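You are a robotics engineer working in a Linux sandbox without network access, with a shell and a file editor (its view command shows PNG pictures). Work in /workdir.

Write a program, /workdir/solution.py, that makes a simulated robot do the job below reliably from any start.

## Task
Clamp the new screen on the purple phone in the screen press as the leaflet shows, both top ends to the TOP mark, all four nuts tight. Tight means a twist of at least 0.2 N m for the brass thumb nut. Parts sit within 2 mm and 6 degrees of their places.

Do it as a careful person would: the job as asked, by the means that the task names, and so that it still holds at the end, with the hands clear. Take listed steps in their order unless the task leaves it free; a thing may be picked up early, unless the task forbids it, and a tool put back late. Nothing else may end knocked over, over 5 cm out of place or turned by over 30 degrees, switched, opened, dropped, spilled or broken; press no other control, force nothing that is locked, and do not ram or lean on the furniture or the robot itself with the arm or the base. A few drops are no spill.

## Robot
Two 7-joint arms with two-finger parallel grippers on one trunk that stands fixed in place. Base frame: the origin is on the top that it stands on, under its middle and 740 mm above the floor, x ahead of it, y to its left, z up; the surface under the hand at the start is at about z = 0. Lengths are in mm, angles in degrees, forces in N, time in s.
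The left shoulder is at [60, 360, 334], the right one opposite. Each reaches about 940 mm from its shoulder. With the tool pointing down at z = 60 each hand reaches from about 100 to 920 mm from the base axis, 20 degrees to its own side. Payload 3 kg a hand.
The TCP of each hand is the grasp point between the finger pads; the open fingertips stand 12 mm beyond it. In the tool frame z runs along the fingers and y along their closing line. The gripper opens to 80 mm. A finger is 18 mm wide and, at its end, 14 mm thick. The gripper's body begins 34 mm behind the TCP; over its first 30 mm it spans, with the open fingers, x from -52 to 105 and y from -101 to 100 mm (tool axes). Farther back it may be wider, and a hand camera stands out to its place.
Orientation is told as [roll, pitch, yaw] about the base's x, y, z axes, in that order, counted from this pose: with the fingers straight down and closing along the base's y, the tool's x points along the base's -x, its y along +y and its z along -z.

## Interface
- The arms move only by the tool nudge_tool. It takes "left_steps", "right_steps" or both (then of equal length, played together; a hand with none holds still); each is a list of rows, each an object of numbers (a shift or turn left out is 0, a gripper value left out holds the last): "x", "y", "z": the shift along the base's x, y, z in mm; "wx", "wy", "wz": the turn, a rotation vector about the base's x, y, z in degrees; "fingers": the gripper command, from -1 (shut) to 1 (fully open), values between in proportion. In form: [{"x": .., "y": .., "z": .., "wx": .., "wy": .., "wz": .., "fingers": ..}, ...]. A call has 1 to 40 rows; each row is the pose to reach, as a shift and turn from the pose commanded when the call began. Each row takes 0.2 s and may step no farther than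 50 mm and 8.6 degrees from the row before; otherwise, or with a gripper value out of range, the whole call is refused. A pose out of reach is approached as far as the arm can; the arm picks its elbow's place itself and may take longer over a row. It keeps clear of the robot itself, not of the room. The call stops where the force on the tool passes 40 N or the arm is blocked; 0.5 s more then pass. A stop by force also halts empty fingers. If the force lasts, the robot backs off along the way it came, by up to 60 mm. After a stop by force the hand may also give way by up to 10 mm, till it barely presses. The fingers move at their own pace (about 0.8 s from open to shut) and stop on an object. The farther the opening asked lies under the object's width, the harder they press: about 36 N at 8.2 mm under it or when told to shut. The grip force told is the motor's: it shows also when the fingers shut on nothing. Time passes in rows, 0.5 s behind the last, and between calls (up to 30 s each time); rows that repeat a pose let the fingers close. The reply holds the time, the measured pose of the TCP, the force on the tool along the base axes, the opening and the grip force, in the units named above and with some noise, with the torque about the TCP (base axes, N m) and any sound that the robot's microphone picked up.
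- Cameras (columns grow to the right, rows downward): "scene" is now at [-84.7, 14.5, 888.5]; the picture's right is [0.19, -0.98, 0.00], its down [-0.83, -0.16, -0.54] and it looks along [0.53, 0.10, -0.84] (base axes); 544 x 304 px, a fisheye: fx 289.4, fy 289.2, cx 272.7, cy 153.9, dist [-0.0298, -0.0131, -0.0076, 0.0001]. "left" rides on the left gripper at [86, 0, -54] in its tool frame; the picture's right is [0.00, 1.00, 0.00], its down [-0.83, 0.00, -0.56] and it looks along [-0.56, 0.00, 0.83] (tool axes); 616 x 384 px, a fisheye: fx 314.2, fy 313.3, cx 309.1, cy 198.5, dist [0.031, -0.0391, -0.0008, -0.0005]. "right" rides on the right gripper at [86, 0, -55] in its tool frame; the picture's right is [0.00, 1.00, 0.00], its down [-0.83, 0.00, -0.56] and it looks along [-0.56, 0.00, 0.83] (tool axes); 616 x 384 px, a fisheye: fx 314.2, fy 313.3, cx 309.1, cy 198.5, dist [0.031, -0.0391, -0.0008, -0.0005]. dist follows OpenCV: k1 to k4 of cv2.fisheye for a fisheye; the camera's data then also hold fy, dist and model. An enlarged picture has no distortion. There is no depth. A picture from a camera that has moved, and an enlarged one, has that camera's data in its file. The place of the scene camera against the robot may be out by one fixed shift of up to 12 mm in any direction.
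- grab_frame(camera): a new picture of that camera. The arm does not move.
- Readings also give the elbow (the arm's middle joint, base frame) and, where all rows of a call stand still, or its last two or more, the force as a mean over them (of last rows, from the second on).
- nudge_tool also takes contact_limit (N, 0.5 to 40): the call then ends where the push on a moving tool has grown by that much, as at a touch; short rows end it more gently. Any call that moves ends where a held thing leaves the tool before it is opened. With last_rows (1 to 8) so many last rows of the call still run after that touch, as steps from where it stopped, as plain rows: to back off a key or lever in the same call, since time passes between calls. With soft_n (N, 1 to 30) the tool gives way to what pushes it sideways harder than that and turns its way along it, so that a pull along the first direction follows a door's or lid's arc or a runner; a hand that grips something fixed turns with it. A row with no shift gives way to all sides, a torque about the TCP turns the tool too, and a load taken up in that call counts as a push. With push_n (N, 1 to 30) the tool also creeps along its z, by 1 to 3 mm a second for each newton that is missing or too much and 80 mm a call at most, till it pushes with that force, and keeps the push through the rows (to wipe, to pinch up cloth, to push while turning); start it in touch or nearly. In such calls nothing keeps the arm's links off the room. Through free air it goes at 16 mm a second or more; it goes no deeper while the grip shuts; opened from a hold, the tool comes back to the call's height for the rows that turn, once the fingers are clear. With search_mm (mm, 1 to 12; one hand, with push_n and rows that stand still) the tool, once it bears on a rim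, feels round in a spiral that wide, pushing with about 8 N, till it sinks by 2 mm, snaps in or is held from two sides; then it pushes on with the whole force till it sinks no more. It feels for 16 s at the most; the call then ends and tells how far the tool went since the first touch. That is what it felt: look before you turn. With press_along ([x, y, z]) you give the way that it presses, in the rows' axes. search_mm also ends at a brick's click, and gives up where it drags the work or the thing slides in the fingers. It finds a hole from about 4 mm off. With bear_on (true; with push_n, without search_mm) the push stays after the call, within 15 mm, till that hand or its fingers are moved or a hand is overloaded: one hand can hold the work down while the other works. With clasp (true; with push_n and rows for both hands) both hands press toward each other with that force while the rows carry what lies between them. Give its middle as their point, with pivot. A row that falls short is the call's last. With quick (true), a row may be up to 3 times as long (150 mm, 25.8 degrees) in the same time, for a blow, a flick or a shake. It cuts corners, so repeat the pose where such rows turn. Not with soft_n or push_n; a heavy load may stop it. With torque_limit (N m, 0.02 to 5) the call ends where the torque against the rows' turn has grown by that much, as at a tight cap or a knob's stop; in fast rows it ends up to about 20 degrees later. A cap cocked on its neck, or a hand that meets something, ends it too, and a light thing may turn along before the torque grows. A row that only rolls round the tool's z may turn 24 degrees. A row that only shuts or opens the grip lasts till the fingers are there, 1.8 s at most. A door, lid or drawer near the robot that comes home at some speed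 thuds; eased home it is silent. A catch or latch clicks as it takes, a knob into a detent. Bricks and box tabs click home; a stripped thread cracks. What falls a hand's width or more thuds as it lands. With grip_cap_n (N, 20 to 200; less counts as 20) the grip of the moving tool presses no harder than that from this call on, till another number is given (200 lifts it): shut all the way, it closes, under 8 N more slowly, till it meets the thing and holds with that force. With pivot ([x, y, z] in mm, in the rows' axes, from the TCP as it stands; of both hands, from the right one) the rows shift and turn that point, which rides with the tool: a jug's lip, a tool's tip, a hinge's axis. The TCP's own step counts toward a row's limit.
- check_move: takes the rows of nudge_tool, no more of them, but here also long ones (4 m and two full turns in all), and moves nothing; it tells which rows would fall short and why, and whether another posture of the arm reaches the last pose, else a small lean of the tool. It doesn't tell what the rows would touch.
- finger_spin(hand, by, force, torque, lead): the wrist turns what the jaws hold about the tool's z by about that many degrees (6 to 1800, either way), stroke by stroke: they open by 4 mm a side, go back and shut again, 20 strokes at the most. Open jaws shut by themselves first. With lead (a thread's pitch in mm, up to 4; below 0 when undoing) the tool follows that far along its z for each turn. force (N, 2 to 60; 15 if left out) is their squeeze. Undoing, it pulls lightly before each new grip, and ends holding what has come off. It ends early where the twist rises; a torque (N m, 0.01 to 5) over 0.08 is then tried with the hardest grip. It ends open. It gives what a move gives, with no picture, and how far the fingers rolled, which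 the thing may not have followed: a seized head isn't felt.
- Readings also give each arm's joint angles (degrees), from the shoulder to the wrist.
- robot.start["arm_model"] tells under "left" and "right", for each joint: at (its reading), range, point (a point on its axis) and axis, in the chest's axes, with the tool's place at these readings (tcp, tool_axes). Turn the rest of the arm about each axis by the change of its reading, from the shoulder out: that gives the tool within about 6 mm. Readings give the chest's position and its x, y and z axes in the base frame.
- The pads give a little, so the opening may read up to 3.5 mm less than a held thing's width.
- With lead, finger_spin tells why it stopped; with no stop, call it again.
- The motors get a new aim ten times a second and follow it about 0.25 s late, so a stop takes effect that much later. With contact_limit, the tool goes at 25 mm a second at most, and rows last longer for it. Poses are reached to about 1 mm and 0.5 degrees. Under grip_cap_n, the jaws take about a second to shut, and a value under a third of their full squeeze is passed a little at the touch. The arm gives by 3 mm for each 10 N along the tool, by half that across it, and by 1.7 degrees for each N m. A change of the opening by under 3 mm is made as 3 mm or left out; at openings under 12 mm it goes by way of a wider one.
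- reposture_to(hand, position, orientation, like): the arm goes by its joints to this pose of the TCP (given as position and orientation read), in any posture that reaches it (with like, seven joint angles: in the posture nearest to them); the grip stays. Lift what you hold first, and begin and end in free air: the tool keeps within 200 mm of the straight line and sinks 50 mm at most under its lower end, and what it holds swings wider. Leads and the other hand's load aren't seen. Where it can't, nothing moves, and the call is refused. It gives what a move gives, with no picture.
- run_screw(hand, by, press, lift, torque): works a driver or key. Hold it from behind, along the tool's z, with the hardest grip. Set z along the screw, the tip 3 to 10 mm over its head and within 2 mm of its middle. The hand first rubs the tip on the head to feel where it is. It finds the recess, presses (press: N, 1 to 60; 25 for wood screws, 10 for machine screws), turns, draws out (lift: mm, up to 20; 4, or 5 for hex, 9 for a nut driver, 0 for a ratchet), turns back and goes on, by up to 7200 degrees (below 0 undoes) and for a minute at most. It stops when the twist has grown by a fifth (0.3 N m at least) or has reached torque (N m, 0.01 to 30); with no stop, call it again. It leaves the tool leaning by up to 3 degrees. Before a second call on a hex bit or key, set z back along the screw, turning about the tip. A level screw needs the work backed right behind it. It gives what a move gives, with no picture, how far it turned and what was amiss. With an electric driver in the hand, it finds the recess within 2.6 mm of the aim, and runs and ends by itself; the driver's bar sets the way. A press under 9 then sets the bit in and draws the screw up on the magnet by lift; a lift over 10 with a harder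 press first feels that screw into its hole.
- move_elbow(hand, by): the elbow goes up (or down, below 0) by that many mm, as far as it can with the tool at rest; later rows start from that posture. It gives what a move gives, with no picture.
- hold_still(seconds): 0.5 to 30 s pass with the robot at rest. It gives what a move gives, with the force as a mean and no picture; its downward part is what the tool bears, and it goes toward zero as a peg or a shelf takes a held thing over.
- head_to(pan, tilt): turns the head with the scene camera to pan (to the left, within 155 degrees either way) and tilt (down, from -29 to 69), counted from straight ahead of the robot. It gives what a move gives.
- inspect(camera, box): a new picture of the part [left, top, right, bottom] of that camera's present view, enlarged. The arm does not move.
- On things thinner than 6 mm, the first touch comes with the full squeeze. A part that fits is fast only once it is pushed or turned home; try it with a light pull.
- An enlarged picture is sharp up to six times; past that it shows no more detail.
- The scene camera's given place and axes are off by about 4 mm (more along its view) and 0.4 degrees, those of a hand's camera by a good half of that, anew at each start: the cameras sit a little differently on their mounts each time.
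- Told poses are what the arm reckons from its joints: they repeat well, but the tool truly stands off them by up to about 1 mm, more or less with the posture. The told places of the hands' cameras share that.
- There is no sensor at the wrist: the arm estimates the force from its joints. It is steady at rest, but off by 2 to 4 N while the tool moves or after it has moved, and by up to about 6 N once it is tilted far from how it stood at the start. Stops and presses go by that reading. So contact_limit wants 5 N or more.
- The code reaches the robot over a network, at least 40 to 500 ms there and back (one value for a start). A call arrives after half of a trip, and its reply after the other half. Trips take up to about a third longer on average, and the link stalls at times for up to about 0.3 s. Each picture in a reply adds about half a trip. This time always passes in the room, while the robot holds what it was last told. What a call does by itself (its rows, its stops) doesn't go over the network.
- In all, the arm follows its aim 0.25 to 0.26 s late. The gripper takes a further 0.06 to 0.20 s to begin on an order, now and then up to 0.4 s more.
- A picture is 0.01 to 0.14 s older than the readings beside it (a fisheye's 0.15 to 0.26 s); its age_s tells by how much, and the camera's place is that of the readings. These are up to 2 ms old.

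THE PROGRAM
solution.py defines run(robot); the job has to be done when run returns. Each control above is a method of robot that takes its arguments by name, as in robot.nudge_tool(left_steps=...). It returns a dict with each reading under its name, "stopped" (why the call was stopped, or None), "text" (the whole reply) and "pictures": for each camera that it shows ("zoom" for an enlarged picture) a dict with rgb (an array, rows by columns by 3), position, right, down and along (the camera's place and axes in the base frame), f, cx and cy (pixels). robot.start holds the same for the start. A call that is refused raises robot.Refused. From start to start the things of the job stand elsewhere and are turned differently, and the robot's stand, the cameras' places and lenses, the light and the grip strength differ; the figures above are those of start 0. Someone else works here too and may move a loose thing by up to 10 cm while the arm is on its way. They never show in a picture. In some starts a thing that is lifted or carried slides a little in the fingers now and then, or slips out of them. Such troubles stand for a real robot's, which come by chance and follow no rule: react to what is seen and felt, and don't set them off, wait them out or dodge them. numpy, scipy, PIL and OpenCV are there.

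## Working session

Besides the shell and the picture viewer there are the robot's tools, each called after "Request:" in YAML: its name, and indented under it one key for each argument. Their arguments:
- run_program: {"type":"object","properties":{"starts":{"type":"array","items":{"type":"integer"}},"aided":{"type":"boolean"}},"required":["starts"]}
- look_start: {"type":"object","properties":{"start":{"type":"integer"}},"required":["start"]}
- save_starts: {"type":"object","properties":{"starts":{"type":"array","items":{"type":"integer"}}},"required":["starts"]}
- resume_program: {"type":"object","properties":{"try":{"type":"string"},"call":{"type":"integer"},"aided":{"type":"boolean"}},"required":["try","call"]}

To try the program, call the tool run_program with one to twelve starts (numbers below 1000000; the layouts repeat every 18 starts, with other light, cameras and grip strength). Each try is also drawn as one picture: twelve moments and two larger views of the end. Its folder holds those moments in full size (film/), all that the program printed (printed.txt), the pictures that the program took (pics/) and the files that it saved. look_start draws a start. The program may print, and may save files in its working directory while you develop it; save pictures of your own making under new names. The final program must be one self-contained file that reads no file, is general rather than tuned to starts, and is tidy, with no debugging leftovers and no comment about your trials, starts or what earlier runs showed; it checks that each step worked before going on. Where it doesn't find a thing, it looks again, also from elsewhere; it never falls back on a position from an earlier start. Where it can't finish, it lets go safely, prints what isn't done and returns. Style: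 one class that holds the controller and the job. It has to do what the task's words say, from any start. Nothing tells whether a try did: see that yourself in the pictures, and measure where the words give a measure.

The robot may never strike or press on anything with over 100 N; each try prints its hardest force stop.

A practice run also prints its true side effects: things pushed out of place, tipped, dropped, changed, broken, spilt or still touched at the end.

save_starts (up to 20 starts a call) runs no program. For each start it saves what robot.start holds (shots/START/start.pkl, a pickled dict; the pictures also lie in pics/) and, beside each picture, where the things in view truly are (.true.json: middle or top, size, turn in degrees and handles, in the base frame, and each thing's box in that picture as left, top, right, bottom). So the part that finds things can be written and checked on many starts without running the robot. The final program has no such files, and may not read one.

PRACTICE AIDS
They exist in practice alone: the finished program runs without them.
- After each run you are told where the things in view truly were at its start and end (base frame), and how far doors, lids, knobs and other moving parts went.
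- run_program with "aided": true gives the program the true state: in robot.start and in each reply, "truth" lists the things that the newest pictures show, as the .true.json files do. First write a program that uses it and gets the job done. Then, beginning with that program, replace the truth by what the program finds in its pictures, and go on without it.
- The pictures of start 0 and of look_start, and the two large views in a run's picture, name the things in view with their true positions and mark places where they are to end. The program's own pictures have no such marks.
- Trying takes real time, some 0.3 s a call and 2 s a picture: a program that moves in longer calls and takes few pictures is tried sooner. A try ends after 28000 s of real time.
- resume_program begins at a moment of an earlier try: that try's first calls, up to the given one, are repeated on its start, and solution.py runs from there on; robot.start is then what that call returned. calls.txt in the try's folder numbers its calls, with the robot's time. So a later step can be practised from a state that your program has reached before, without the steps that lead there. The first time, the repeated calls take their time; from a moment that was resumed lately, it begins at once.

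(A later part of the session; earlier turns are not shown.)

Request:
run_program:
  starts: [198,218,239,262,281,301,320,339,358,361,381,405]
  aided: false

```text
start 198: the program ran to its end; ended at 1633 s after 549 calls; force stops 0; side effects: none; picture: runs/030_start198/film.png
truly, at the start (base frame, mm): purple phone body middle [273.0, 220.0, 14.0], turned -88.0 degrees; replacement screen middle [358.0, 220.0, 11.0], turned -92.0 degrees; yellow pressure pad middle [452.0, 258.0, 8.0], turned -113.0 degrees; red clamp bar middle [123.0, -22.0, 5.0], turned -178.0 degrees; red clamp bar middle [303.0, -220.0, 8.0], turned -88.0 degrees; white stop sleeve middle [487.0, 81.0, 14.0], turned -26.0 degrees; thick washer middle [268.0, -280.0, 12.0], turned -90.0 degrees; white stop sleeve middle [494.0, 129.0, 14.0], turned -91.0 degrees; thick washer middle [268.0, -325.0, 12.0], turned -90.0 degrees; white stop sleeve middle [470.0, 34.0, 14.0], turned 81.0 degrees; thick washer middle [328.0, -280.0, 12.0], turned -90.0 degrees; white stop sleeve middle [418.0, -2.0, 14.0], turned -176.0 degrees; thick washer middle [328.0, -325.0, 12.0], turned -90.0 degrees; brass thumb nut middle [355.0, -149.0, 11.0], turned 3.0 degrees; brass thumb nut middle [493.0, -113.0, 11.0], turned 77.0 degrees; brass thumb nut middle [383.0, -360.0, 9.0], turned 103.0 degrees
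truly, at the end (base frame, mm): purple phone body middle [312.0, -14.0, 21.0], turned -91.0 degrees; replacement screen middle [312.0, -14.0, 26.0], turned -91.0 degrees; yellow pressure pad middle [312.0, -14.0, 32.0], turned -90.0 degrees; red clamp bar middle [311.0, 23.0, 42.0], turned -91.0 degrees; red clamp bar middle [312.0, -53.0, 42.0], turned -90.0 degrees; white stop sleeve middle [260.0, 23.0, 26.0], turned -24.0 degrees; thick washer middle [260.0, -52.0, 49.0], turned -71.0 degrees; white stop sleeve middle [364.0, -52.0, 26.0], turned -79.0 degrees; thick washer middle [363.0, -53.0, 49.0], turned -102.0 degrees; white stop sleeve middle [364.0, 23.0, 26.0], turned 68.0 degrees; thick washer middle [364.0, 23.0, 49.0], turned -67.0 degrees; white stop sleeve middle [259.0, -52.0, 26.0], turned -169.0 degrees; thick washer middle [260.0, 23.0, 49.0], turned -83.0 degrees; brass thumb nut middle [260.0, -52.0, 58.0], turned -8.0 degrees; brass thumb nut middle [364.0, -53.0, 58.0], turned 72.0 degrees; brass thumb nut middle [260.0, 24.0, 57.0], turned 81.0 degrees
The screen is clamped and all four nuts are tight.
calls {'calls': 549, 'pics': 130} cpu 67 real 3915

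start 218: the program ran to its end; ended at 1538 s after 549 calls; force stops 0; side effects: none; picture: runs/030_start218/film.png
truly, at the start (base frame, mm): purple phone body middle [223.0, 270.0, 14.0], turned -88.0 degrees; replacement screen middle [308.0, 270.0, 11.0], turned -92.0 degrees; yellow pressure pad middle [423.0, 330.0, 8.0], turned 86.0 degrees; red clamp bar middle [253.0, -115.0, 8.0], turned -90.0 degrees; red clamp bar middle [134.0, -183.0, 7.0], turned -64.0 degrees; white stop sleeve middle [390.0, 23.0, 14.0], turned 180.0 degrees; thick washer middle [218.0, -230.0, 12.0], turned -90.0 degrees; white stop sleeve middle [442.0, 154.0, 14.0], turned 49.0 degrees; thick washer middle [218.0, -275.0, 12.0], turned -90.0 degrees; white stop sleeve middle [382.0, 78.0, 14.0], turned 132.0 degrees; thick washer middle [278.0, -230.0, 12.0], turned -90.0 degrees; white stop sleeve middle [468.0, 251.0, 7.0], turned -82.0 degrees; thick washer middle [278.0, -275.0, 12.0], turned -90.0 degrees; brass thumb nut middle [366.0, -103.0, 11.0], turned 48.0 degrees; brass thumb nut middle [440.0, -78.0, 11.0], turned -89.0 degrees; brass thumb nut middle [330.0, -269.0, 11.0], turned 160.0 degrees
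truly, at the end (base frame, mm): purple phone body middle [262.0, 36.0, 21.0], turned -90.0 degrees; replacement screen middle [262.0, 36.0, 26.0], turned -90.0 degrees; yellow pressure pad middle [262.0, 37.0, 32.0], turned 90.0 degrees; red clamp bar middle [262.0, -2.0, 42.0], turned -90.0 degrees; red clamp bar middle [263.0, 74.0, 42.0], turned -91.0 degrees; white stop sleeve middle [210.0, 74.0, 26.0], turned 114.0 degrees; thick washer middle [314.0, -3.0, 49.0], turned -99.0 degrees; white stop sleeve middle [209.0, -2.0, 26.0], turned 24.0 degrees; thick washer middle [210.0, 74.0, 49.0], turned -94.0 degrees; white stop sleeve middle [314.0, 74.0, 26.0], turned -170.0 degrees; thick washer middle [210.0, -2.0, 49.0], turned -70.0 degrees; white stop sleeve middle [314.0, -3.0, 26.0], turned -30.0 degrees; thick washer middle [314.0, 73.0, 49.0], turned -98.0 degrees; brass thumb nut middle [314.0, 74.0, 57.0], turned 23.0 degrees; brass thumb nut middle [210.0, 74.0, 57.0], turned -102.0 degrees; brass thumb nut middle [210.0, -2.0, 57.0], turned 150.0 degrees
The screen is clamped and all four nuts are tight.
calls {'calls': 549, 'pics': 130} cpu 79 real 3807

start 239: the program ran to its end; ended at 1559 s after 554 calls; force stops 0; side effects: none; picture: runs/030_start239/film.png
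truly, at the start (base frame, mm): purple phone body middle [223.0, 270.0, 14.0], turned -88.0 degrees; replacement screen middle [308.0, 270.0, 11.0], turned -92.0 degrees; yellow pressure pad middle [393.0, 270.0, 8.0], turned -87.0 degrees; red clamp bar middle [233.0, -102.0, 8.0], turned 95.0 degrees; red clamp bar middle [204.0, -172.0, 8.0], turned -105.0 degrees; white stop sleeve middle [372.0, 145.0, 14.0], turned 61.0 degrees; thick washer middle [218.0, -230.0, 12.0], turned -90.0 degrees; white stop sleeve middle [461.0, 228.0, 7.0], turned -99.0 degrees; thick washer middle [218.0, -275.0, 12.0], turned -90.0 degrees; white stop sleeve middle [361.0, -135.0, 14.0], turned -102.0 degrees; thick washer middle [278.0, -230.0, 12.0], turned -90.0 degrees; white stop sleeve middle [360.0, 66.0, 14.0], turned 86.0 degrees; thick washer middle [278.0, -275.0, 12.0], turned -90.0 degrees; brass thumb nut middle [420.0, -103.0, 11.0], turned -136.0 degrees; brass thumb nut middle [442.0, -52.0, 11.0], turned -15.0 degrees; brass thumb nut middle [333.0, -234.0, 11.0], turned 150.0 degrees
truly, at the end (base frame, mm): purple phone body middle [262.0, 36.0, 21.0], turned -90.0 degrees; replacement screen middle [262.0, 36.0, 26.0], turned -90.0 degrees; yellow pressure pad middle [262.0, 36.0, 32.0], turned -90.0 degrees; red clamp bar middle [263.0, 74.0, 42.0], turned 89.0 degrees; red clamp bar middle [262.0, -2.0, 42.0], turned -90.0 degrees; white stop sleeve middle [211.0, 75.0, 26.0], turned 72.0 degrees; thick washer middle [211.0, 74.0, 49.0], turned -105.0 degrees; white stop sleeve middle [313.0, -3.0, 26.0], turned -53.0 degrees; thick washer middle [313.0, -2.0, 49.0], turned -73.0 degrees; white stop sleeve middle [210.0, -1.0, 26.0], turned -113.0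 degrees; thick washer middle [210.0, -2.0, 49.0], turned -105.0 degrees; white stop sleeve middle [315.0, 74.0, 26.0], turned 87.0 degrees; thick washer middle [315.0, 74.0, 49.0], turned -108.0 degrees; brass thumb nut middle [314.0, 74.0, 57.0], turned -147.0 degrees; brass thumb nut middle [210.0, 75.0, 57.0], turned -71.0 degrees; brass thumb nut middle [210.0, -1.0, 57.0], turned 116.0 degrees
The screen is clamped and all four nuts are tight.
calls {'calls': 554, 'pics': 132} cpu 78 real 3730

start 262: the program ran to its end; ended at 1709 s after 688 calls; force stops 0; side effects: none; picture: runs/030_start262/film.png
truly, at the start (base frame, mm): purple phone body middle [273.0, 220.0, 14.0], turned -88.0 degrees; replacement screen middle [358.0, 220.0, 11.0], turned -92.0 degrees; yellow pressure pad middle [485.0, 257.0, 8.0], turned 158.0 degrees; red clamp bar middle [303.0, -165.0, 8.0], turned -90.0 degrees; red clamp bar middle [303.0, -220.0, 8.0], turned -88.0 degrees; white stop sleeve middle [474.0, 13.0, 14.0], turned 114.0 degrees; thick washer middle [268.0, -280.0, 12.0], turned -90.0 degrees; white stop sleeve middle [434.0, 156.0, 14.0], turned -15.0 degrees; thick washer middle [268.0, -325.0, 12.0], turned -90.0 degrees; white stop sleeve middle [403.0, -128.0, 14.0], turned -113.0 degrees; thick washer middle [328.0, -280.0, 12.0], turned -90.0 degrees; white stop sleeve middle [412.0, 22.0, 14.0], turned -80.0 degrees; thick washer middle [328.0, -325.0, 12.0], turned -90.0 degrees; brass thumb nut middle [472.0, 68.0, 11.0], turned -31.0 degrees; brass thumb nut middle [443.0, -215.0, 11.0], turned 134.0 degrees; brass thumb nut middle [213.0, -314.0, 9.0], turned -137.0 degrees
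truly, at the end (base frame, mm): purple phone body middle [310.0, -13.0, 21.0], turned -90.0 degrees; replacement screen middle [311.0, -13.0, 26.0], turned -90.0 degrees; yellow pressure pad middle [310.0, -13.0, 32.0], turned 90.0 degrees; red clamp bar middle [310.0, -51.0, 42.0], turned -90.0 degrees; red clamp bar middle [311.0, 24.0, 42.0], turned -90.0 degrees; white stop sleeve middle [259.0, 24.0, 26.0], turned 116.0 degrees; white stop sleeve middle [258.0, -51.0, 26.0], turned -23.0 degrees; thick washer middle [362.0, -52.0, 49.0], turned -97.0 degrees; white stop sleeve middle [363.0, 25.0, 26.0], turned -102.0 degrees; thick washer middle [259.0, -52.0, 49.0], turned -88.0 degrees; white stop sleeve middle [362.0, -51.0, 26.0], turned -93.0 degrees; brass thumb nut middle [259.0, -51.0, 57.0], turned -59.0 degrees; brass thumb nut middle [363.0, 24.0, 57.0], turned 88.0 degrees; brass thumb nut middle [363.0, -52.0, 58.0], turned 26.0 degrees; brass thumb nut middle [259.0, 25.0, 58.0], turned -126.0 degrees; power bank leaflet middle [639.0, 381.0, 843.0], turned -90.0 degrees
The screen is clamped and all four nuts are tight.
calls {'calls': 687, 'pics': 150} cpu 99 real 4057

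start 281: the program ran to its end; ended at 1590 s after 564 calls; force stops 0; side effects: none; picture: runs/030_start281/film.png
truly, at the start (base frame, mm): purple phone body middle [223.0, 270.0, 14.0], turned -88.0 degrees; replacement screen middle [308.0, 270.0, 11.0], turned -92.0 degrees; yellow pressure pad middle [393.0, 270.0, 8.0], turned -87.0 degrees; red clamp bar middle [139.0, -49.0, 13.0], turned -1.0 degrees; red clamp bar middle [165.0, -191.0, 8.0], turned -10.0 degrees; white stop sleeve middle [363.0, -60.0, 14.0], turned -103.0 degrees; thick washer middle [218.0, -230.0, 12.0], turned -90.0 degrees; white stop sleeve middle [430.0, 182.0, 14.0], turned -150.0 degrees; thick washer middle [218.0, -275.0, 12.0], turned -90.0 degrees; white stop sleeve middle [413.0, -102.0, 14.0], turned 11.0 degrees; thick washer middle [278.0, -230.0, 12.0], turned -90.0 degrees; white stop sleeve middle [347.0, -112.0, 14.0], turned -71.0 degrees; thick washer middle [278.0, -275.0, 12.0], turned -90.0 degrees; brass thumb nut middle [415.0, 115.0, 11.0], turned 16.0 degrees; brass thumb nut middle [426.0, 29.0, 11.0], turned 94.0 degrees; brass thumb nut middle [339.0, -246.0, 11.0], turned -64.0 degrees
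truly, at the end (base frame, mm): purple phone body middle [262.0, 36.0, 21.0], turned -90.0 degrees; replacement screen middle [262.0, 36.0, 26.0], turned -90.0 degrees; yellow pressure pad middle [262.0, 37.0, 32.0], turned -91.0 degrees; red clamp bar middle [263.0, 73.0, 42.0], turned -91.0 degrees; red clamp bar middle [262.0, -2.0, 42.0], turned -91.0 degrees; white stop sleeve middle [211.0, 74.0, 26.0], turned -87.0 degrees; thick washer middle [210.0, -2.0, 49.0], turned -93.0 degrees; white stop sleeve middle [210.0, -2.0, 26.0], turned -159.0 degrees; thick washer middle [210.0, 74.0, 49.0], turned -108.0 degrees; white stop sleeve middle [314.0, 74.0, 26.0], turned 11.0 degrees; thick washer middle [315.0, 74.0, 49.0], turned -78.0 degrees; white stop sleeve middle [314.0, -2.0, 26.0], turned -79.0 degrees; thick washer middle [314.0, -3.0, 49.0], turned -86.0 degrees; brass thumb nut middle [210.0, -2.0, 57.0], turned -3.0 degrees; brass thumb nut middle [314.0, -3.0, 58.0], turned 95.0 degrees; brass thumb nut middle [314.0, 73.0, 57.0], turned -83.0 degrees
The screen is clamped and all four nuts are tight.
calls {'calls': 564, 'pics': 130} cpu 78 real 3911

start 301: the program ran to its end; ended at 1618 s after 584 calls; force stops 0; side effects: none; picture: runs/030_start301/film.png
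truly, at the start (base frame, mm): purple phone body middle [273.0, 220.0, 14.0], turned -88.0 degrees; replacement screen middle [358.0, 220.0, 11.0], turned -92.0 degrees; yellow pressure pad middle [460.0, 223.0, 8.0], turned 92.0 degrees; red clamp bar middle [173.0, -94.0, 5.0], turned 26.0 degrees; red clamp bar middle [298.0, -180.0, 8.0], turned -129.0 degrees; white stop sleeve middle [495.0, -141.0, 14.0], turned -89.0 degrees; thick washer middle [268.0, -280.0, 12.0], turned -90.0 degrees; white stop sleeve middle [350.0, 115.0, 14.0], turned -67.0 degrees; thick washer middle [268.0, -325.0, 12.0], turned -90.0 degrees; white stop sleeve middle [514.0, -18.0, 7.0], turned -89.0 degrees; thick washer middle [328.0, -280.0, 12.0], turned -90.0 degrees; white stop sleeve middle [443.0, -61.0, 14.0], turned -111.0 degrees; thick washer middle [328.0, -325.0, 12.0], turned -90.0 degrees; brass thumb nut middle [419.0, 5.0, 11.0], turned -154.0 degrees; brass thumb nut middle [428.0, -217.0, 11.0], turned -90.0 degrees; brass thumb nut middle [485.0, -266.0, 11.0], turned 109.0 degrees
truly, at the end (base frame, mm): purple phone body middle [312.0, -13.0, 21.0], turned -90.0 degrees; replacement screen middle [312.0, -14.0, 26.0], turned -90.0 degrees; yellow pressure pad middle [311.0, -13.0, 32.0], turned 90.0 degrees; red clamp bar middle [311.0, 25.0, 42.0], turned 89.0 degrees; red clamp bar middle [312.0, -51.0, 42.0], turned -90.0 degrees; white stop sleeve middle [259.0, -51.0, 26.0], turned -86.0 degrees; thick washer middle [259.0, -51.0, 49.0], turned -100.0 degrees; white stop sleeve middle [364.0, 24.0, 26.0], turned -49.0 degrees; thick washer middle [363.0, 24.0, 49.0], turned -65.0 degrees; white stop sleeve middle [364.0, -52.0, 26.0], turned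 -11.0 degrees; thick washer middle [260.0, 25.0, 49.0], turned -112.0 degrees; white stop sleeve middle [260.0, 25.0, 26.0], turned -29.0 degrees; thick washer middle [363.0, -52.0, 49.0], turned -107.0 degrees; brass thumb nut middle [259.0, -51.0, 57.0], turned 171.0 degrees; brass thumb nut middle [364.0, 24.0, 58.0], turned -98.0 degrees; brass thumb nut middle [260.0, 25.0, 57.0], turned 71.0 degrees
The screen is clamped and all four nuts are tight.
calls {'calls': 584, 'pics': 132} cpu 80 real 3901

start 320: the program ran to its end; ended at 1953 s after 757 calls; force stops 0; side effects: none; picture: runs/030_start320/film.png
truly, at the start (base frame, mm): purple phone body middle [223.0, 270.0, 14.0], turned -88.0 degrees; replacement screen middle [308.0, 270.0, 11.0], turned -92.0 degrees; yellow pressure pad middle [440.0, 323.0, 8.0], turned -98.0 degrees; red clamp bar middle [253.0, -115.0, 8.0], turned -90.0 degrees; red clamp bar middle [253.0, -170.0, 8.0], turned -88.0 degrees; white stop sleeve middle [429.0, 115.0, 14.0], turned -123.0 degrees; white stop sleeve middle [459.0, 14.0, 7.0], turned -92.0 degrees; white stop sleeve middle [446.0, 224.0, 14.0], turned -135.0 degrees; thick washer middle [278.0, -230.0, 12.0], turned -90.0 degrees; white stop sleeve middle [382.0, 127.0, 14.0], turned -142.0 degrees; thick washer middle [278.0, -275.0, 12.0], turned -90.0 degrees; brass thumb nut middle [378.0, -115.0, 11.0], turned -90.0 degrees; brass thumb nut middle [411.0, -156.0, 11.0], turned 9.0 degrees; brass thumb nut middle [318.0, -241.0, 11.0], turned -82.0 degrees; brass thumb nut middle [177.0, -249.0, 11.0], turned -118.0 degrees; screen press leaflet middle [570.0, 19.0, 133.0], turned -90.0 degrees
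truly, at the end (base frame, mm): purple phone body middle [262.0, 37.0, 21.0], turned -90.0 degrees; replacement screen middle [262.0, 37.0, 26.0], turned -90.0 degrees; yellow pressure pad middle [263.0, 37.0, 32.0], turned -90.0 degrees; red clamp bar middle [261.0, -2.0, 42.0], turned -91.0 degrees; red clamp bar middle [263.0, 74.0, 42.0], turned -91.0 degrees; white stop sleeve middle [314.0, 74.0, 26.0], turned -118.0 degrees; thick washer middle [314.0, -2.0, 49.0], turned -97.0 degrees; white stop sleeve middle [314.0, -2.0, 26.0], turned 48.0 degrees; thick washer middle [210.0, 75.0, 49.0], turned -88.0 degrees; white stop sleeve middle [210.0, 75.0, 26.0], turned -139.0 degrees; thick washer middle [210.0, -1.0, 49.0], turned -97.0 degrees; white stop sleeve middle [210.0, -1.0, 26.0], turned -139.0 degrees; thick washer middle [315.0, 74.0, 49.0], turned -94.0 degrees; brass thumb nut middle [314.0, 74.0, 57.0], turned -125.0 degrees; brass thumb nut middle [210.0, 75.0, 57.0], turned -37.0 degrees; brass thumb nut middle [210.0, -1.0, 57.0], turned -115.0 degrees
The screen is clamped and all four nuts are tight.
calls {'calls': 822, 'pics': 140} cpu 99 real 4614

start 339: the program ran to its end; ended at 1570 s after 536 calls; force stops 0; side effects: none; picture: runs/030_start339/film.png
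truly, at the start (base frame, mm): purple phone body middle [273.0, 220.0, 14.0], turned -88.0 degrees; replacement screen middle [358.0, 220.0, 11.0], turned -92.0 degrees; yellow pressure pad middle [468.0, 310.0, 8.0], turned -90.0 degrees; red clamp bar middle [303.0, -165.0, 8.0], turned -90.0 degrees; red clamp bar middle [212.0, -10.0, 7.0], turned -6.0 degrees; white stop sleeve middle [464.0, -179.0, 14.0], turned -172.0 degrees; thick washer middle [268.0, -280.0, 12.0], turned -90.0 degrees; white stop sleeve middle [469.0, -146.0, 14.0], turned -27.0 degrees; thick washer middle [268.0, -325.0, 12.0], turned -90.0 degrees; white stop sleeve middle [334.0, 113.0, 14.0], turned 61.0 degrees; thick washer middle [328.0, -280.0, 12.0], turned -90.0 degrees; white stop sleeve middle [433.0, 182.0, 14.0], turned 164.0 degrees; thick washer middle [328.0, -325.0, 12.0], turned -90.0 degrees; brass thumb nut middle [479.0, -105.0, 11.0], turned 9.0 degrees; brass thumb nut middle [398.0, -215.0, 11.0], turned 101.0 degrees; brass thumb nut middle [491.0, -304.0, 11.0], turned 103.0 degrees
truly, at the end (base frame, mm): purple phone body middle [311.0, -14.0, 21.0], turned -90.0 degrees; replacement screen middle [311.0, -14.0, 26.0], turned -90.0 degrees; yellow pressure pad middle [311.0, -14.0, 32.0], turned -90.0 degrees; red clamp bar middle [312.0, -52.0, 42.0], turned -90.0 degrees; red clamp bar middle [311.0, 24.0, 42.0], turned -90.0 degrees; white stop sleeve middle [260.0, 24.0, 26.0], turned 170.0 degrees; thick washer middle [260.0, 24.0, 49.0], turned -79.0 degrees; white stop sleeve middle [363.0, -52.0, 26.0], turned -68.0 degrees; thick washer middle [363.0, -52.0, 49.0], turned -76.0 degrees; white stop sleeve middle [364.0, 24.0, 26.0], turned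 110.0 degrees; thick washer middle [259.0, -52.0, 49.0], turned -81.0 degrees; white stop sleeve middle [259.0, -52.0, 26.0], turned 151.0 degrees; thick washer middle [364.0, 23.0, 49.0], turned -78.0 degrees; brass thumb nut middle [259.0, -52.0, 57.0], turned -8.0 degrees; brass thumb nut middle [363.0, 24.0, 58.0], turned 102.0 degrees; brass thumb nut middle [363.0, -52.0, 57.0], turned 82.0 degrees
The screen is clamped and all four nuts are tight.
calls {'calls': 536, 'pics': 127} cpu 73 real 4059

start 358: the program ran to its end; ended at 1916 s after 594 calls; force stops 0; side effects: none; picture: runs/030_start358/film.png
truly, at the start (base frame, mm): purple phone body middle [273.0, 270.0, 14.0], turned -88.0 degrees; replacement screen middle [358.0, 270.0, 11.0], turned -92.0 degrees; yellow pressure pad middle [443.0, 270.0, 8.0], turned -87.0 degrees; red clamp bar middle [254.0, -118.0, 8.0], turned 88.0 degrees; red clamp bar middle [303.0, -170.0, 8.0], turned -88.0 degrees; white stop sleeve middle [480.0, -60.0, 14.0], turned -132.0 degrees; thick washer middle [268.0, -230.0, 12.0], turned -90.0 degrees; white stop sleeve middle [410.0, -143.0, 14.0], turned 124.0 degrees; thick washer middle [268.0, -275.0, 12.0], turned -90.0 degrees; white stop sleeve middle [413.0, -46.0, 14.0], turned 79.0 degrees; thick washer middle [328.0, -230.0, 12.0], turned -90.0 degrees; white stop sleeve middle [424.0, 172.0, 14.0], turned 174.0 degrees; thick washer middle [328.0, -275.0, 12.0], turned -90.0 degrees; brass thumb nut middle [479.0, -183.0, 11.0], turned 114.0 degrees; brass thumb nut middle [371.0, -116.0, 11.0], turned -69.0 degrees; brass thumb nut middle [430.0, -314.0, 10.0], turned -78.0 degrees
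truly, at the end (base frame, mm): purple phone body middle [313.0, 38.0, 21.0], turned -92.0 degrees; replacement screen middle [313.0, 38.0, 26.0], turned -92.0 degrees; yellow pressure pad middle [314.0, 38.0, 32.0], turned -92.0 degrees; red clamp bar middle [311.0, 0.0, 42.0], turned 88.0 degrees; red clamp bar middle [315.0, 76.0, 42.0], turned -92.0 degrees; white stop sleeve middle [366.0, 73.0, 26.0], turned -100.0 degrees; thick washer middle [363.0, -2.0, 49.0], turned -84.0 degrees; white stop sleeve middle [263.0, 77.0, 26.0], turned -160.0 degrees; thick washer middle [367.0, 73.0, 49.0], turned -105.0 degrees; white stop sleeve middle [260.0, 2.0, 26.0], turned 68.0 degrees; thick washer middle [260.0, 1.0, 49.0], turned -83.0 degrees; white stop sleeve middle [364.0, -2.0, 26.0], turned 177.0 degrees; thick washer middle [263.0, 77.0, 49.0], turned -103.0 degrees; brass thumb nut middle [262.0, 78.0, 57.0], turned 82.0 degrees; brass thumb nut middle [366.0, 74.0, 57.0], turned -101.0 degrees; brass thumb nut middle [363.0, -2.0, 57.0], turned -76.0 degrees
The screen is clamped and all four nuts are tight.
calls {'calls': 593, 'pics': 141} cpu 86 real 5166

start 361: the program ran to its end; ended at 1706 s after 553 calls; force stops 0; side effects: none; picture: runs/030_start361/film.png
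truly, at the start (base frame, mm): purple phone body middle [223.0, 170.0, 14.0], turned -88.0 degrees; replacement screen middle [308.0, 170.0, 11.0], turned -92.0 degrees; yellow pressure pad middle [424.0, 240.0, 8.0], turned -146.0 degrees; red clamp bar middle [220.0, -206.0, 8.0], turned -104.0 degrees; red clamp bar middle [253.0, -270.0, 8.0], turned -88.0 degrees; white stop sleeve middle [427.0, -1.0, 14.0], turned 175.0 degrees; thick washer middle [218.0, -330.0, 12.0], turned -90.0 degrees; white stop sleeve middle [428.0, -180.0, 14.0], turned -32.0 degrees; thick washer middle [218.0, -375.0, 12.0], turned -90.0 degrees; white stop sleeve middle [365.0, -71.0, 14.0], turned 89.0 degrees; thick washer middle [278.0, -330.0, 12.0], turned -90.0 degrees; white stop sleeve middle [444.0, 26.0, 14.0], turned 1.0 degrees; thick washer middle [278.0, -375.0, 12.0], turned -90.0 degrees; brass thumb nut middle [441.0, -257.0, 11.0], turned 58.0 degrees; brass thumb nut middle [377.0, -152.0, 11.0], turned 72.0 degrees; brass thumb nut middle [349.0, -307.0, 11.0], turned 10.0 degrees
truly, at the end (base frame, mm): purple phone body middle [261.0, -63.0, 21.0], turned -91.0 degrees; replacement screen middle [261.0, -63.0, 26.0], turned -91.0 degrees; yellow pressure pad middle [261.0, -63.0, 32.0], turned -91.0 degrees; red clamp bar middle [262.0, -26.0, 42.0], turned -91.0 degrees; red clamp bar middle [261.0, -101.0, 42.0], turned -91.0 degrees; white stop sleeve middle [209.0, -24.0, 26.0], turned 147.0 degrees; white stop sleeve middle [313.0, -26.0, 26.0], turned -35.0 degrees; thick washer middle [313.0, -102.0, 49.0], turned -93.0 degrees; white stop sleeve middle [209.0, -101.0, 26.0], turned 109.0 degrees; thick washer middle [208.0, -100.0, 49.0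], turned -106.0 degrees; white stop sleeve middle [313.0, -102.0, 26.0], turned 9.0 degrees; brass thumb nut middle [210.0, -24.0, 57.0], turned 28.0 degrees; brass thumb nut middle [209.0, -100.0, 57.0], turned 55.0 degrees; brass thumb nut middle [314.0, -26.0, 58.0], turned -13.0 degrees; brass thumb nut middle [313.0, -102.0, 57.0], turned 135.0 degrees; power bank leaflet middle [589.0, 331.0, 843.0], turned -90.0 degrees
The screen is clamped and all four nuts are tight.
calls {'calls': 553, 'pics': 129} cpu 62 real 4154

start 381: the program ran to its end; ended at 1776 s after 599 calls; force stops 0; side effects: none; picture: runs/030_start381/film.png
truly, at the start (base frame, mm): purple phone body middle [223.0, 270.0, 14.0], turned -88.0 degrees; replacement screen middle [308.0, 270.0, 11.0], turned -92.0 degrees; yellow pressure pad middle [404.0, 318.0, 8.0], turned 85.0 degrees; red clamp bar middle [253.0, -115.0, 8.0], turned -90.0 degrees; red clamp bar middle [77.0, -115.0, 5.0], turned 139.0 degrees; white stop sleeve middle [442.0, -15.0, 14.0], turned 105.0 degrees; thick washer middle [218.0, -230.0, 12.0], turned -90.0 degrees; white stop sleeve middle [436.0, 114.0, 14.0], turned -169.0 degrees; thick washer middle [218.0, -275.0, 12.0], turned -90.0 degrees; white stop sleeve middle [279.0, -183.0, 14.0], turned 173.0 degrees; thick washer middle [278.0, -230.0, 12.0], turned -90.0 degrees; white stop sleeve middle [434.0, 22.0, 14.0], turned 82.0 degrees; thick washer middle [278.0, -275.0, 12.0], turned -90.0 degrees; brass thumb nut middle [352.0, 165.0, 11.0], turned 171.0 degrees; brass thumb nut middle [403.0, -151.0, 11.0], turned 74.0 degrees; brass thumb nut middle [422.0, -265.0, 11.0], turned 148.0 degrees
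truly, at the end (base frame, mm): purple phone body middle [262.0, 35.0, 21.0], turned -91.0 degrees; replacement screen middle [262.0, 35.0, 26.0], turned -91.0 degrees; yellow pressure pad middle [262.0, 35.0, 32.0], turned 89.0 degrees; red clamp bar middle [262.0, -3.0, 42.0], turned -91.0 degrees; red clamp bar middle [263.0, 73.0, 42.0], turned -91.0 degrees; white stop sleeve middle [211.0, 74.0, 26.0], turned 128.0 degrees; thick washer middle [210.0, 73.0, 49.0], turned -90.0 degrees; white stop sleeve middle [209.0, -2.0, 26.0], turned -161.0 degrees; thick washer middle [314.0, -4.0, 49.0], turned -105.0 degrees; white stop sleeve middle [314.0, -3.0, 26.0], turned 155.0 degrees; thick washer middle [209.0, -2.0, 49.0], turned -114.0 degrees; white stop sleeve middle [315.0, 73.0, 26.0], turned 80.0 degrees; thick washer middle [315.0, 72.0, 49.0], turned -79.0 degrees; brass thumb nut middle [210.0, -2.0, 57.0], turned 132.0 degrees; brass thumb nut middle [314.0, -3.0, 57.0], turned 55.0 degrees; brass thumb nut middle [315.0, 73.0, 58.0], turned 145.0 degrees
The screen is clamped and all four nuts are tight.
calls {'calls': 596, 'pics': 135} cpu 86 real 4212

start 405: the program ran to its end; ended at 1585 s after 558 calls; force stops 0; side effects: none; picture: runs/030_start405/film.png
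truly, at the start (base frame, mm): purple phone body middle [273.0, 170.0, 14.0], turned -88.0 degrees; replacement screen middle [358.0, 170.0, 11.0], turned -92.0 degrees; yellow pressure pad middle [475.0, 257.0, 8.0], turned -162.0 degrees; red clamp bar middle [303.0, -215.0, 8.0], turned -90.0 degrees; red clamp bar middle [232.0, -273.0, 8.0], turned -86.0 degrees; white stop sleeve middle [496.0, -156.0, 14.0], turned 95.0 degrees; thick washer middle [268.0, -330.0, 12.0], turned -90.0 degrees; white stop sleeve middle [489.0, -217.0, 14.0], turned -55.0 degrees; thick washer middle [268.0, -375.0, 12.0], turned -90.0 degrees; white stop sleeve middle [474.0, 48.0, 14.0], turned 52.0 degrees; thick washer middle [328.0, -330.0, 12.0], turned -90.0 degrees; white stop sleeve middle [396.0, 80.0, 14.0], turned 99.0 degrees; thick washer middle [328.0, -375.0, 12.0], turned -90.0 degrees; brass thumb nut middle [436.0, -118.0, 11.0], turned 133.0 degrees; brass thumb nut middle [370.0, -265.0, 11.0], turned 89.0 degrees; brass thumb nut middle [507.0, -408.0, 8.0], turned 106.0 degrees
truly, at the end (base frame, mm): purple phone body middle [311.0, -63.0, 21.0], turned -90.0 degrees; replacement screen middle [311.0, -63.0, 26.0], turned -90.0 degrees; yellow pressure pad middle [311.0, -63.0, 32.0], turned -90.0 degrees; red clamp bar middle [311.0, -101.0, 42.0], turned -90.0 degrees; red clamp bar middle [311.0, -25.0, 42.0], turned -90.0 degrees; white stop sleeve middle [259.0, -24.0, 26.0], turned 89.0 degrees; thick washer middle [259.0, -101.0, 49.0], turned -93.0 degrees; white stop sleeve middle [363.0, -25.0, 26.0], turned -61.0 degrees; white stop sleeve middle [363.0, -101.0, 26.0], turned 56.0 degrees; thick washer middle [259.0, -24.0, 49.0],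 turned -102.0 degrees; white stop sleeve middle [258.0, -101.0, 26.0], turned 67.0 degrees; thick washer middle [363.0, -101.0, 49.0], turned -82.0 degrees; brass thumb nut middle [363.0, -25.0, 57.0], turned 101.0 degrees; brass thumb nut middle [258.0, -101.0, 57.0], turned 72.0 degrees; brass thumb nut middle [259.0, -25.0, 57.0], turned 101.0 degrees; brass thumb nut middle [362.0, -101.0, 57.0], turned -144.0 degrees
The screen is clamped and all four nuts are tight.
calls {'calls': 558, 'pics': 134} cpu 73 real 3913
```

```bash
cd /workdir; python summ2.py 030 | cut -c1-900; ls runs/030_start358
```

```text
030_start198 
  nut,-38,-52: L661 stager
030_start218 
  sleeve,38,52: L254 stager
030_start239 
  sleeve,38,52: L279 stager
030_start262 
  screen,0,0: L115 a move (right: held thing left tool; L147 DRAG screen [302.84 -19.15  28.22] yaw -90.7 tilt 4.3; L159 DRAG screen [295.83  -8.56  28.59] yaw -90.2 tilt 4.9; 
  nut,38,52: L816 stagel; L865 nut is not seen to sit in its place; L885 nut is not where it was; L894 stagel
030_start281 
  bar,-38,0: L344 stagel
030_start301 
  sleeve,38,52: L254 stager; L263 there is no free way for right hand; L281 stager
030_start320 
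  sleeve,38,52: L253 stager; 
  bar,-38,0: L367 right elbow has no room; L404 there is no free way for right hand; L411 stager; L416 there is no free way for right hand; L419 stager; L424 there is no free way for right hand; L427 stager; L432 there is no free way for right hand; L439 there is no free way for right hand; L446 there is no free way for right hand; L506 right elbow has no room; L513 there is no free way for right hand; L520 there is no free way for right hand; L527 there is no free way for right hand; L534 there is no free way for right hand; L541 there is no free way for right hand; L548 there is no free way for right hand; 
  nut,-38,-52: L926 nut has moved; L940 nut is not where it was; 
  nut,38,52: L1015 stagel
030_start339 
030_start358 
  pad,0,0: L180 pad is not seen to sit in its place; 
  nut,38,52: L781 stager
030_start361 
030_start381 
  bar,-38,0: L351 bar has moved; L368 bar is not where it was; L392 stager
030_start405 
  nut,38,52: L701 stagel
calls.txt
film
film.png
log.txt
pics
printed.txt
solution.py
state_0.pkl
state_104.pkl
state_110.pkl
state_133.pkl
state_157.pkl
state_181.pkl
state_206.pkl
state_228.pkl
state_24.pkl
state_250.pkl
state_273.pkl
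state_319.pkl
state_349.pkl
state_375.pkl
state_410.pkl
state_446.pkl
state_484.pkl
state_533.pkl
state_547.pkl
state_567.pkl
state_580.pkl
state_590.pkl
state_61.pkl
state_83.pkl
```

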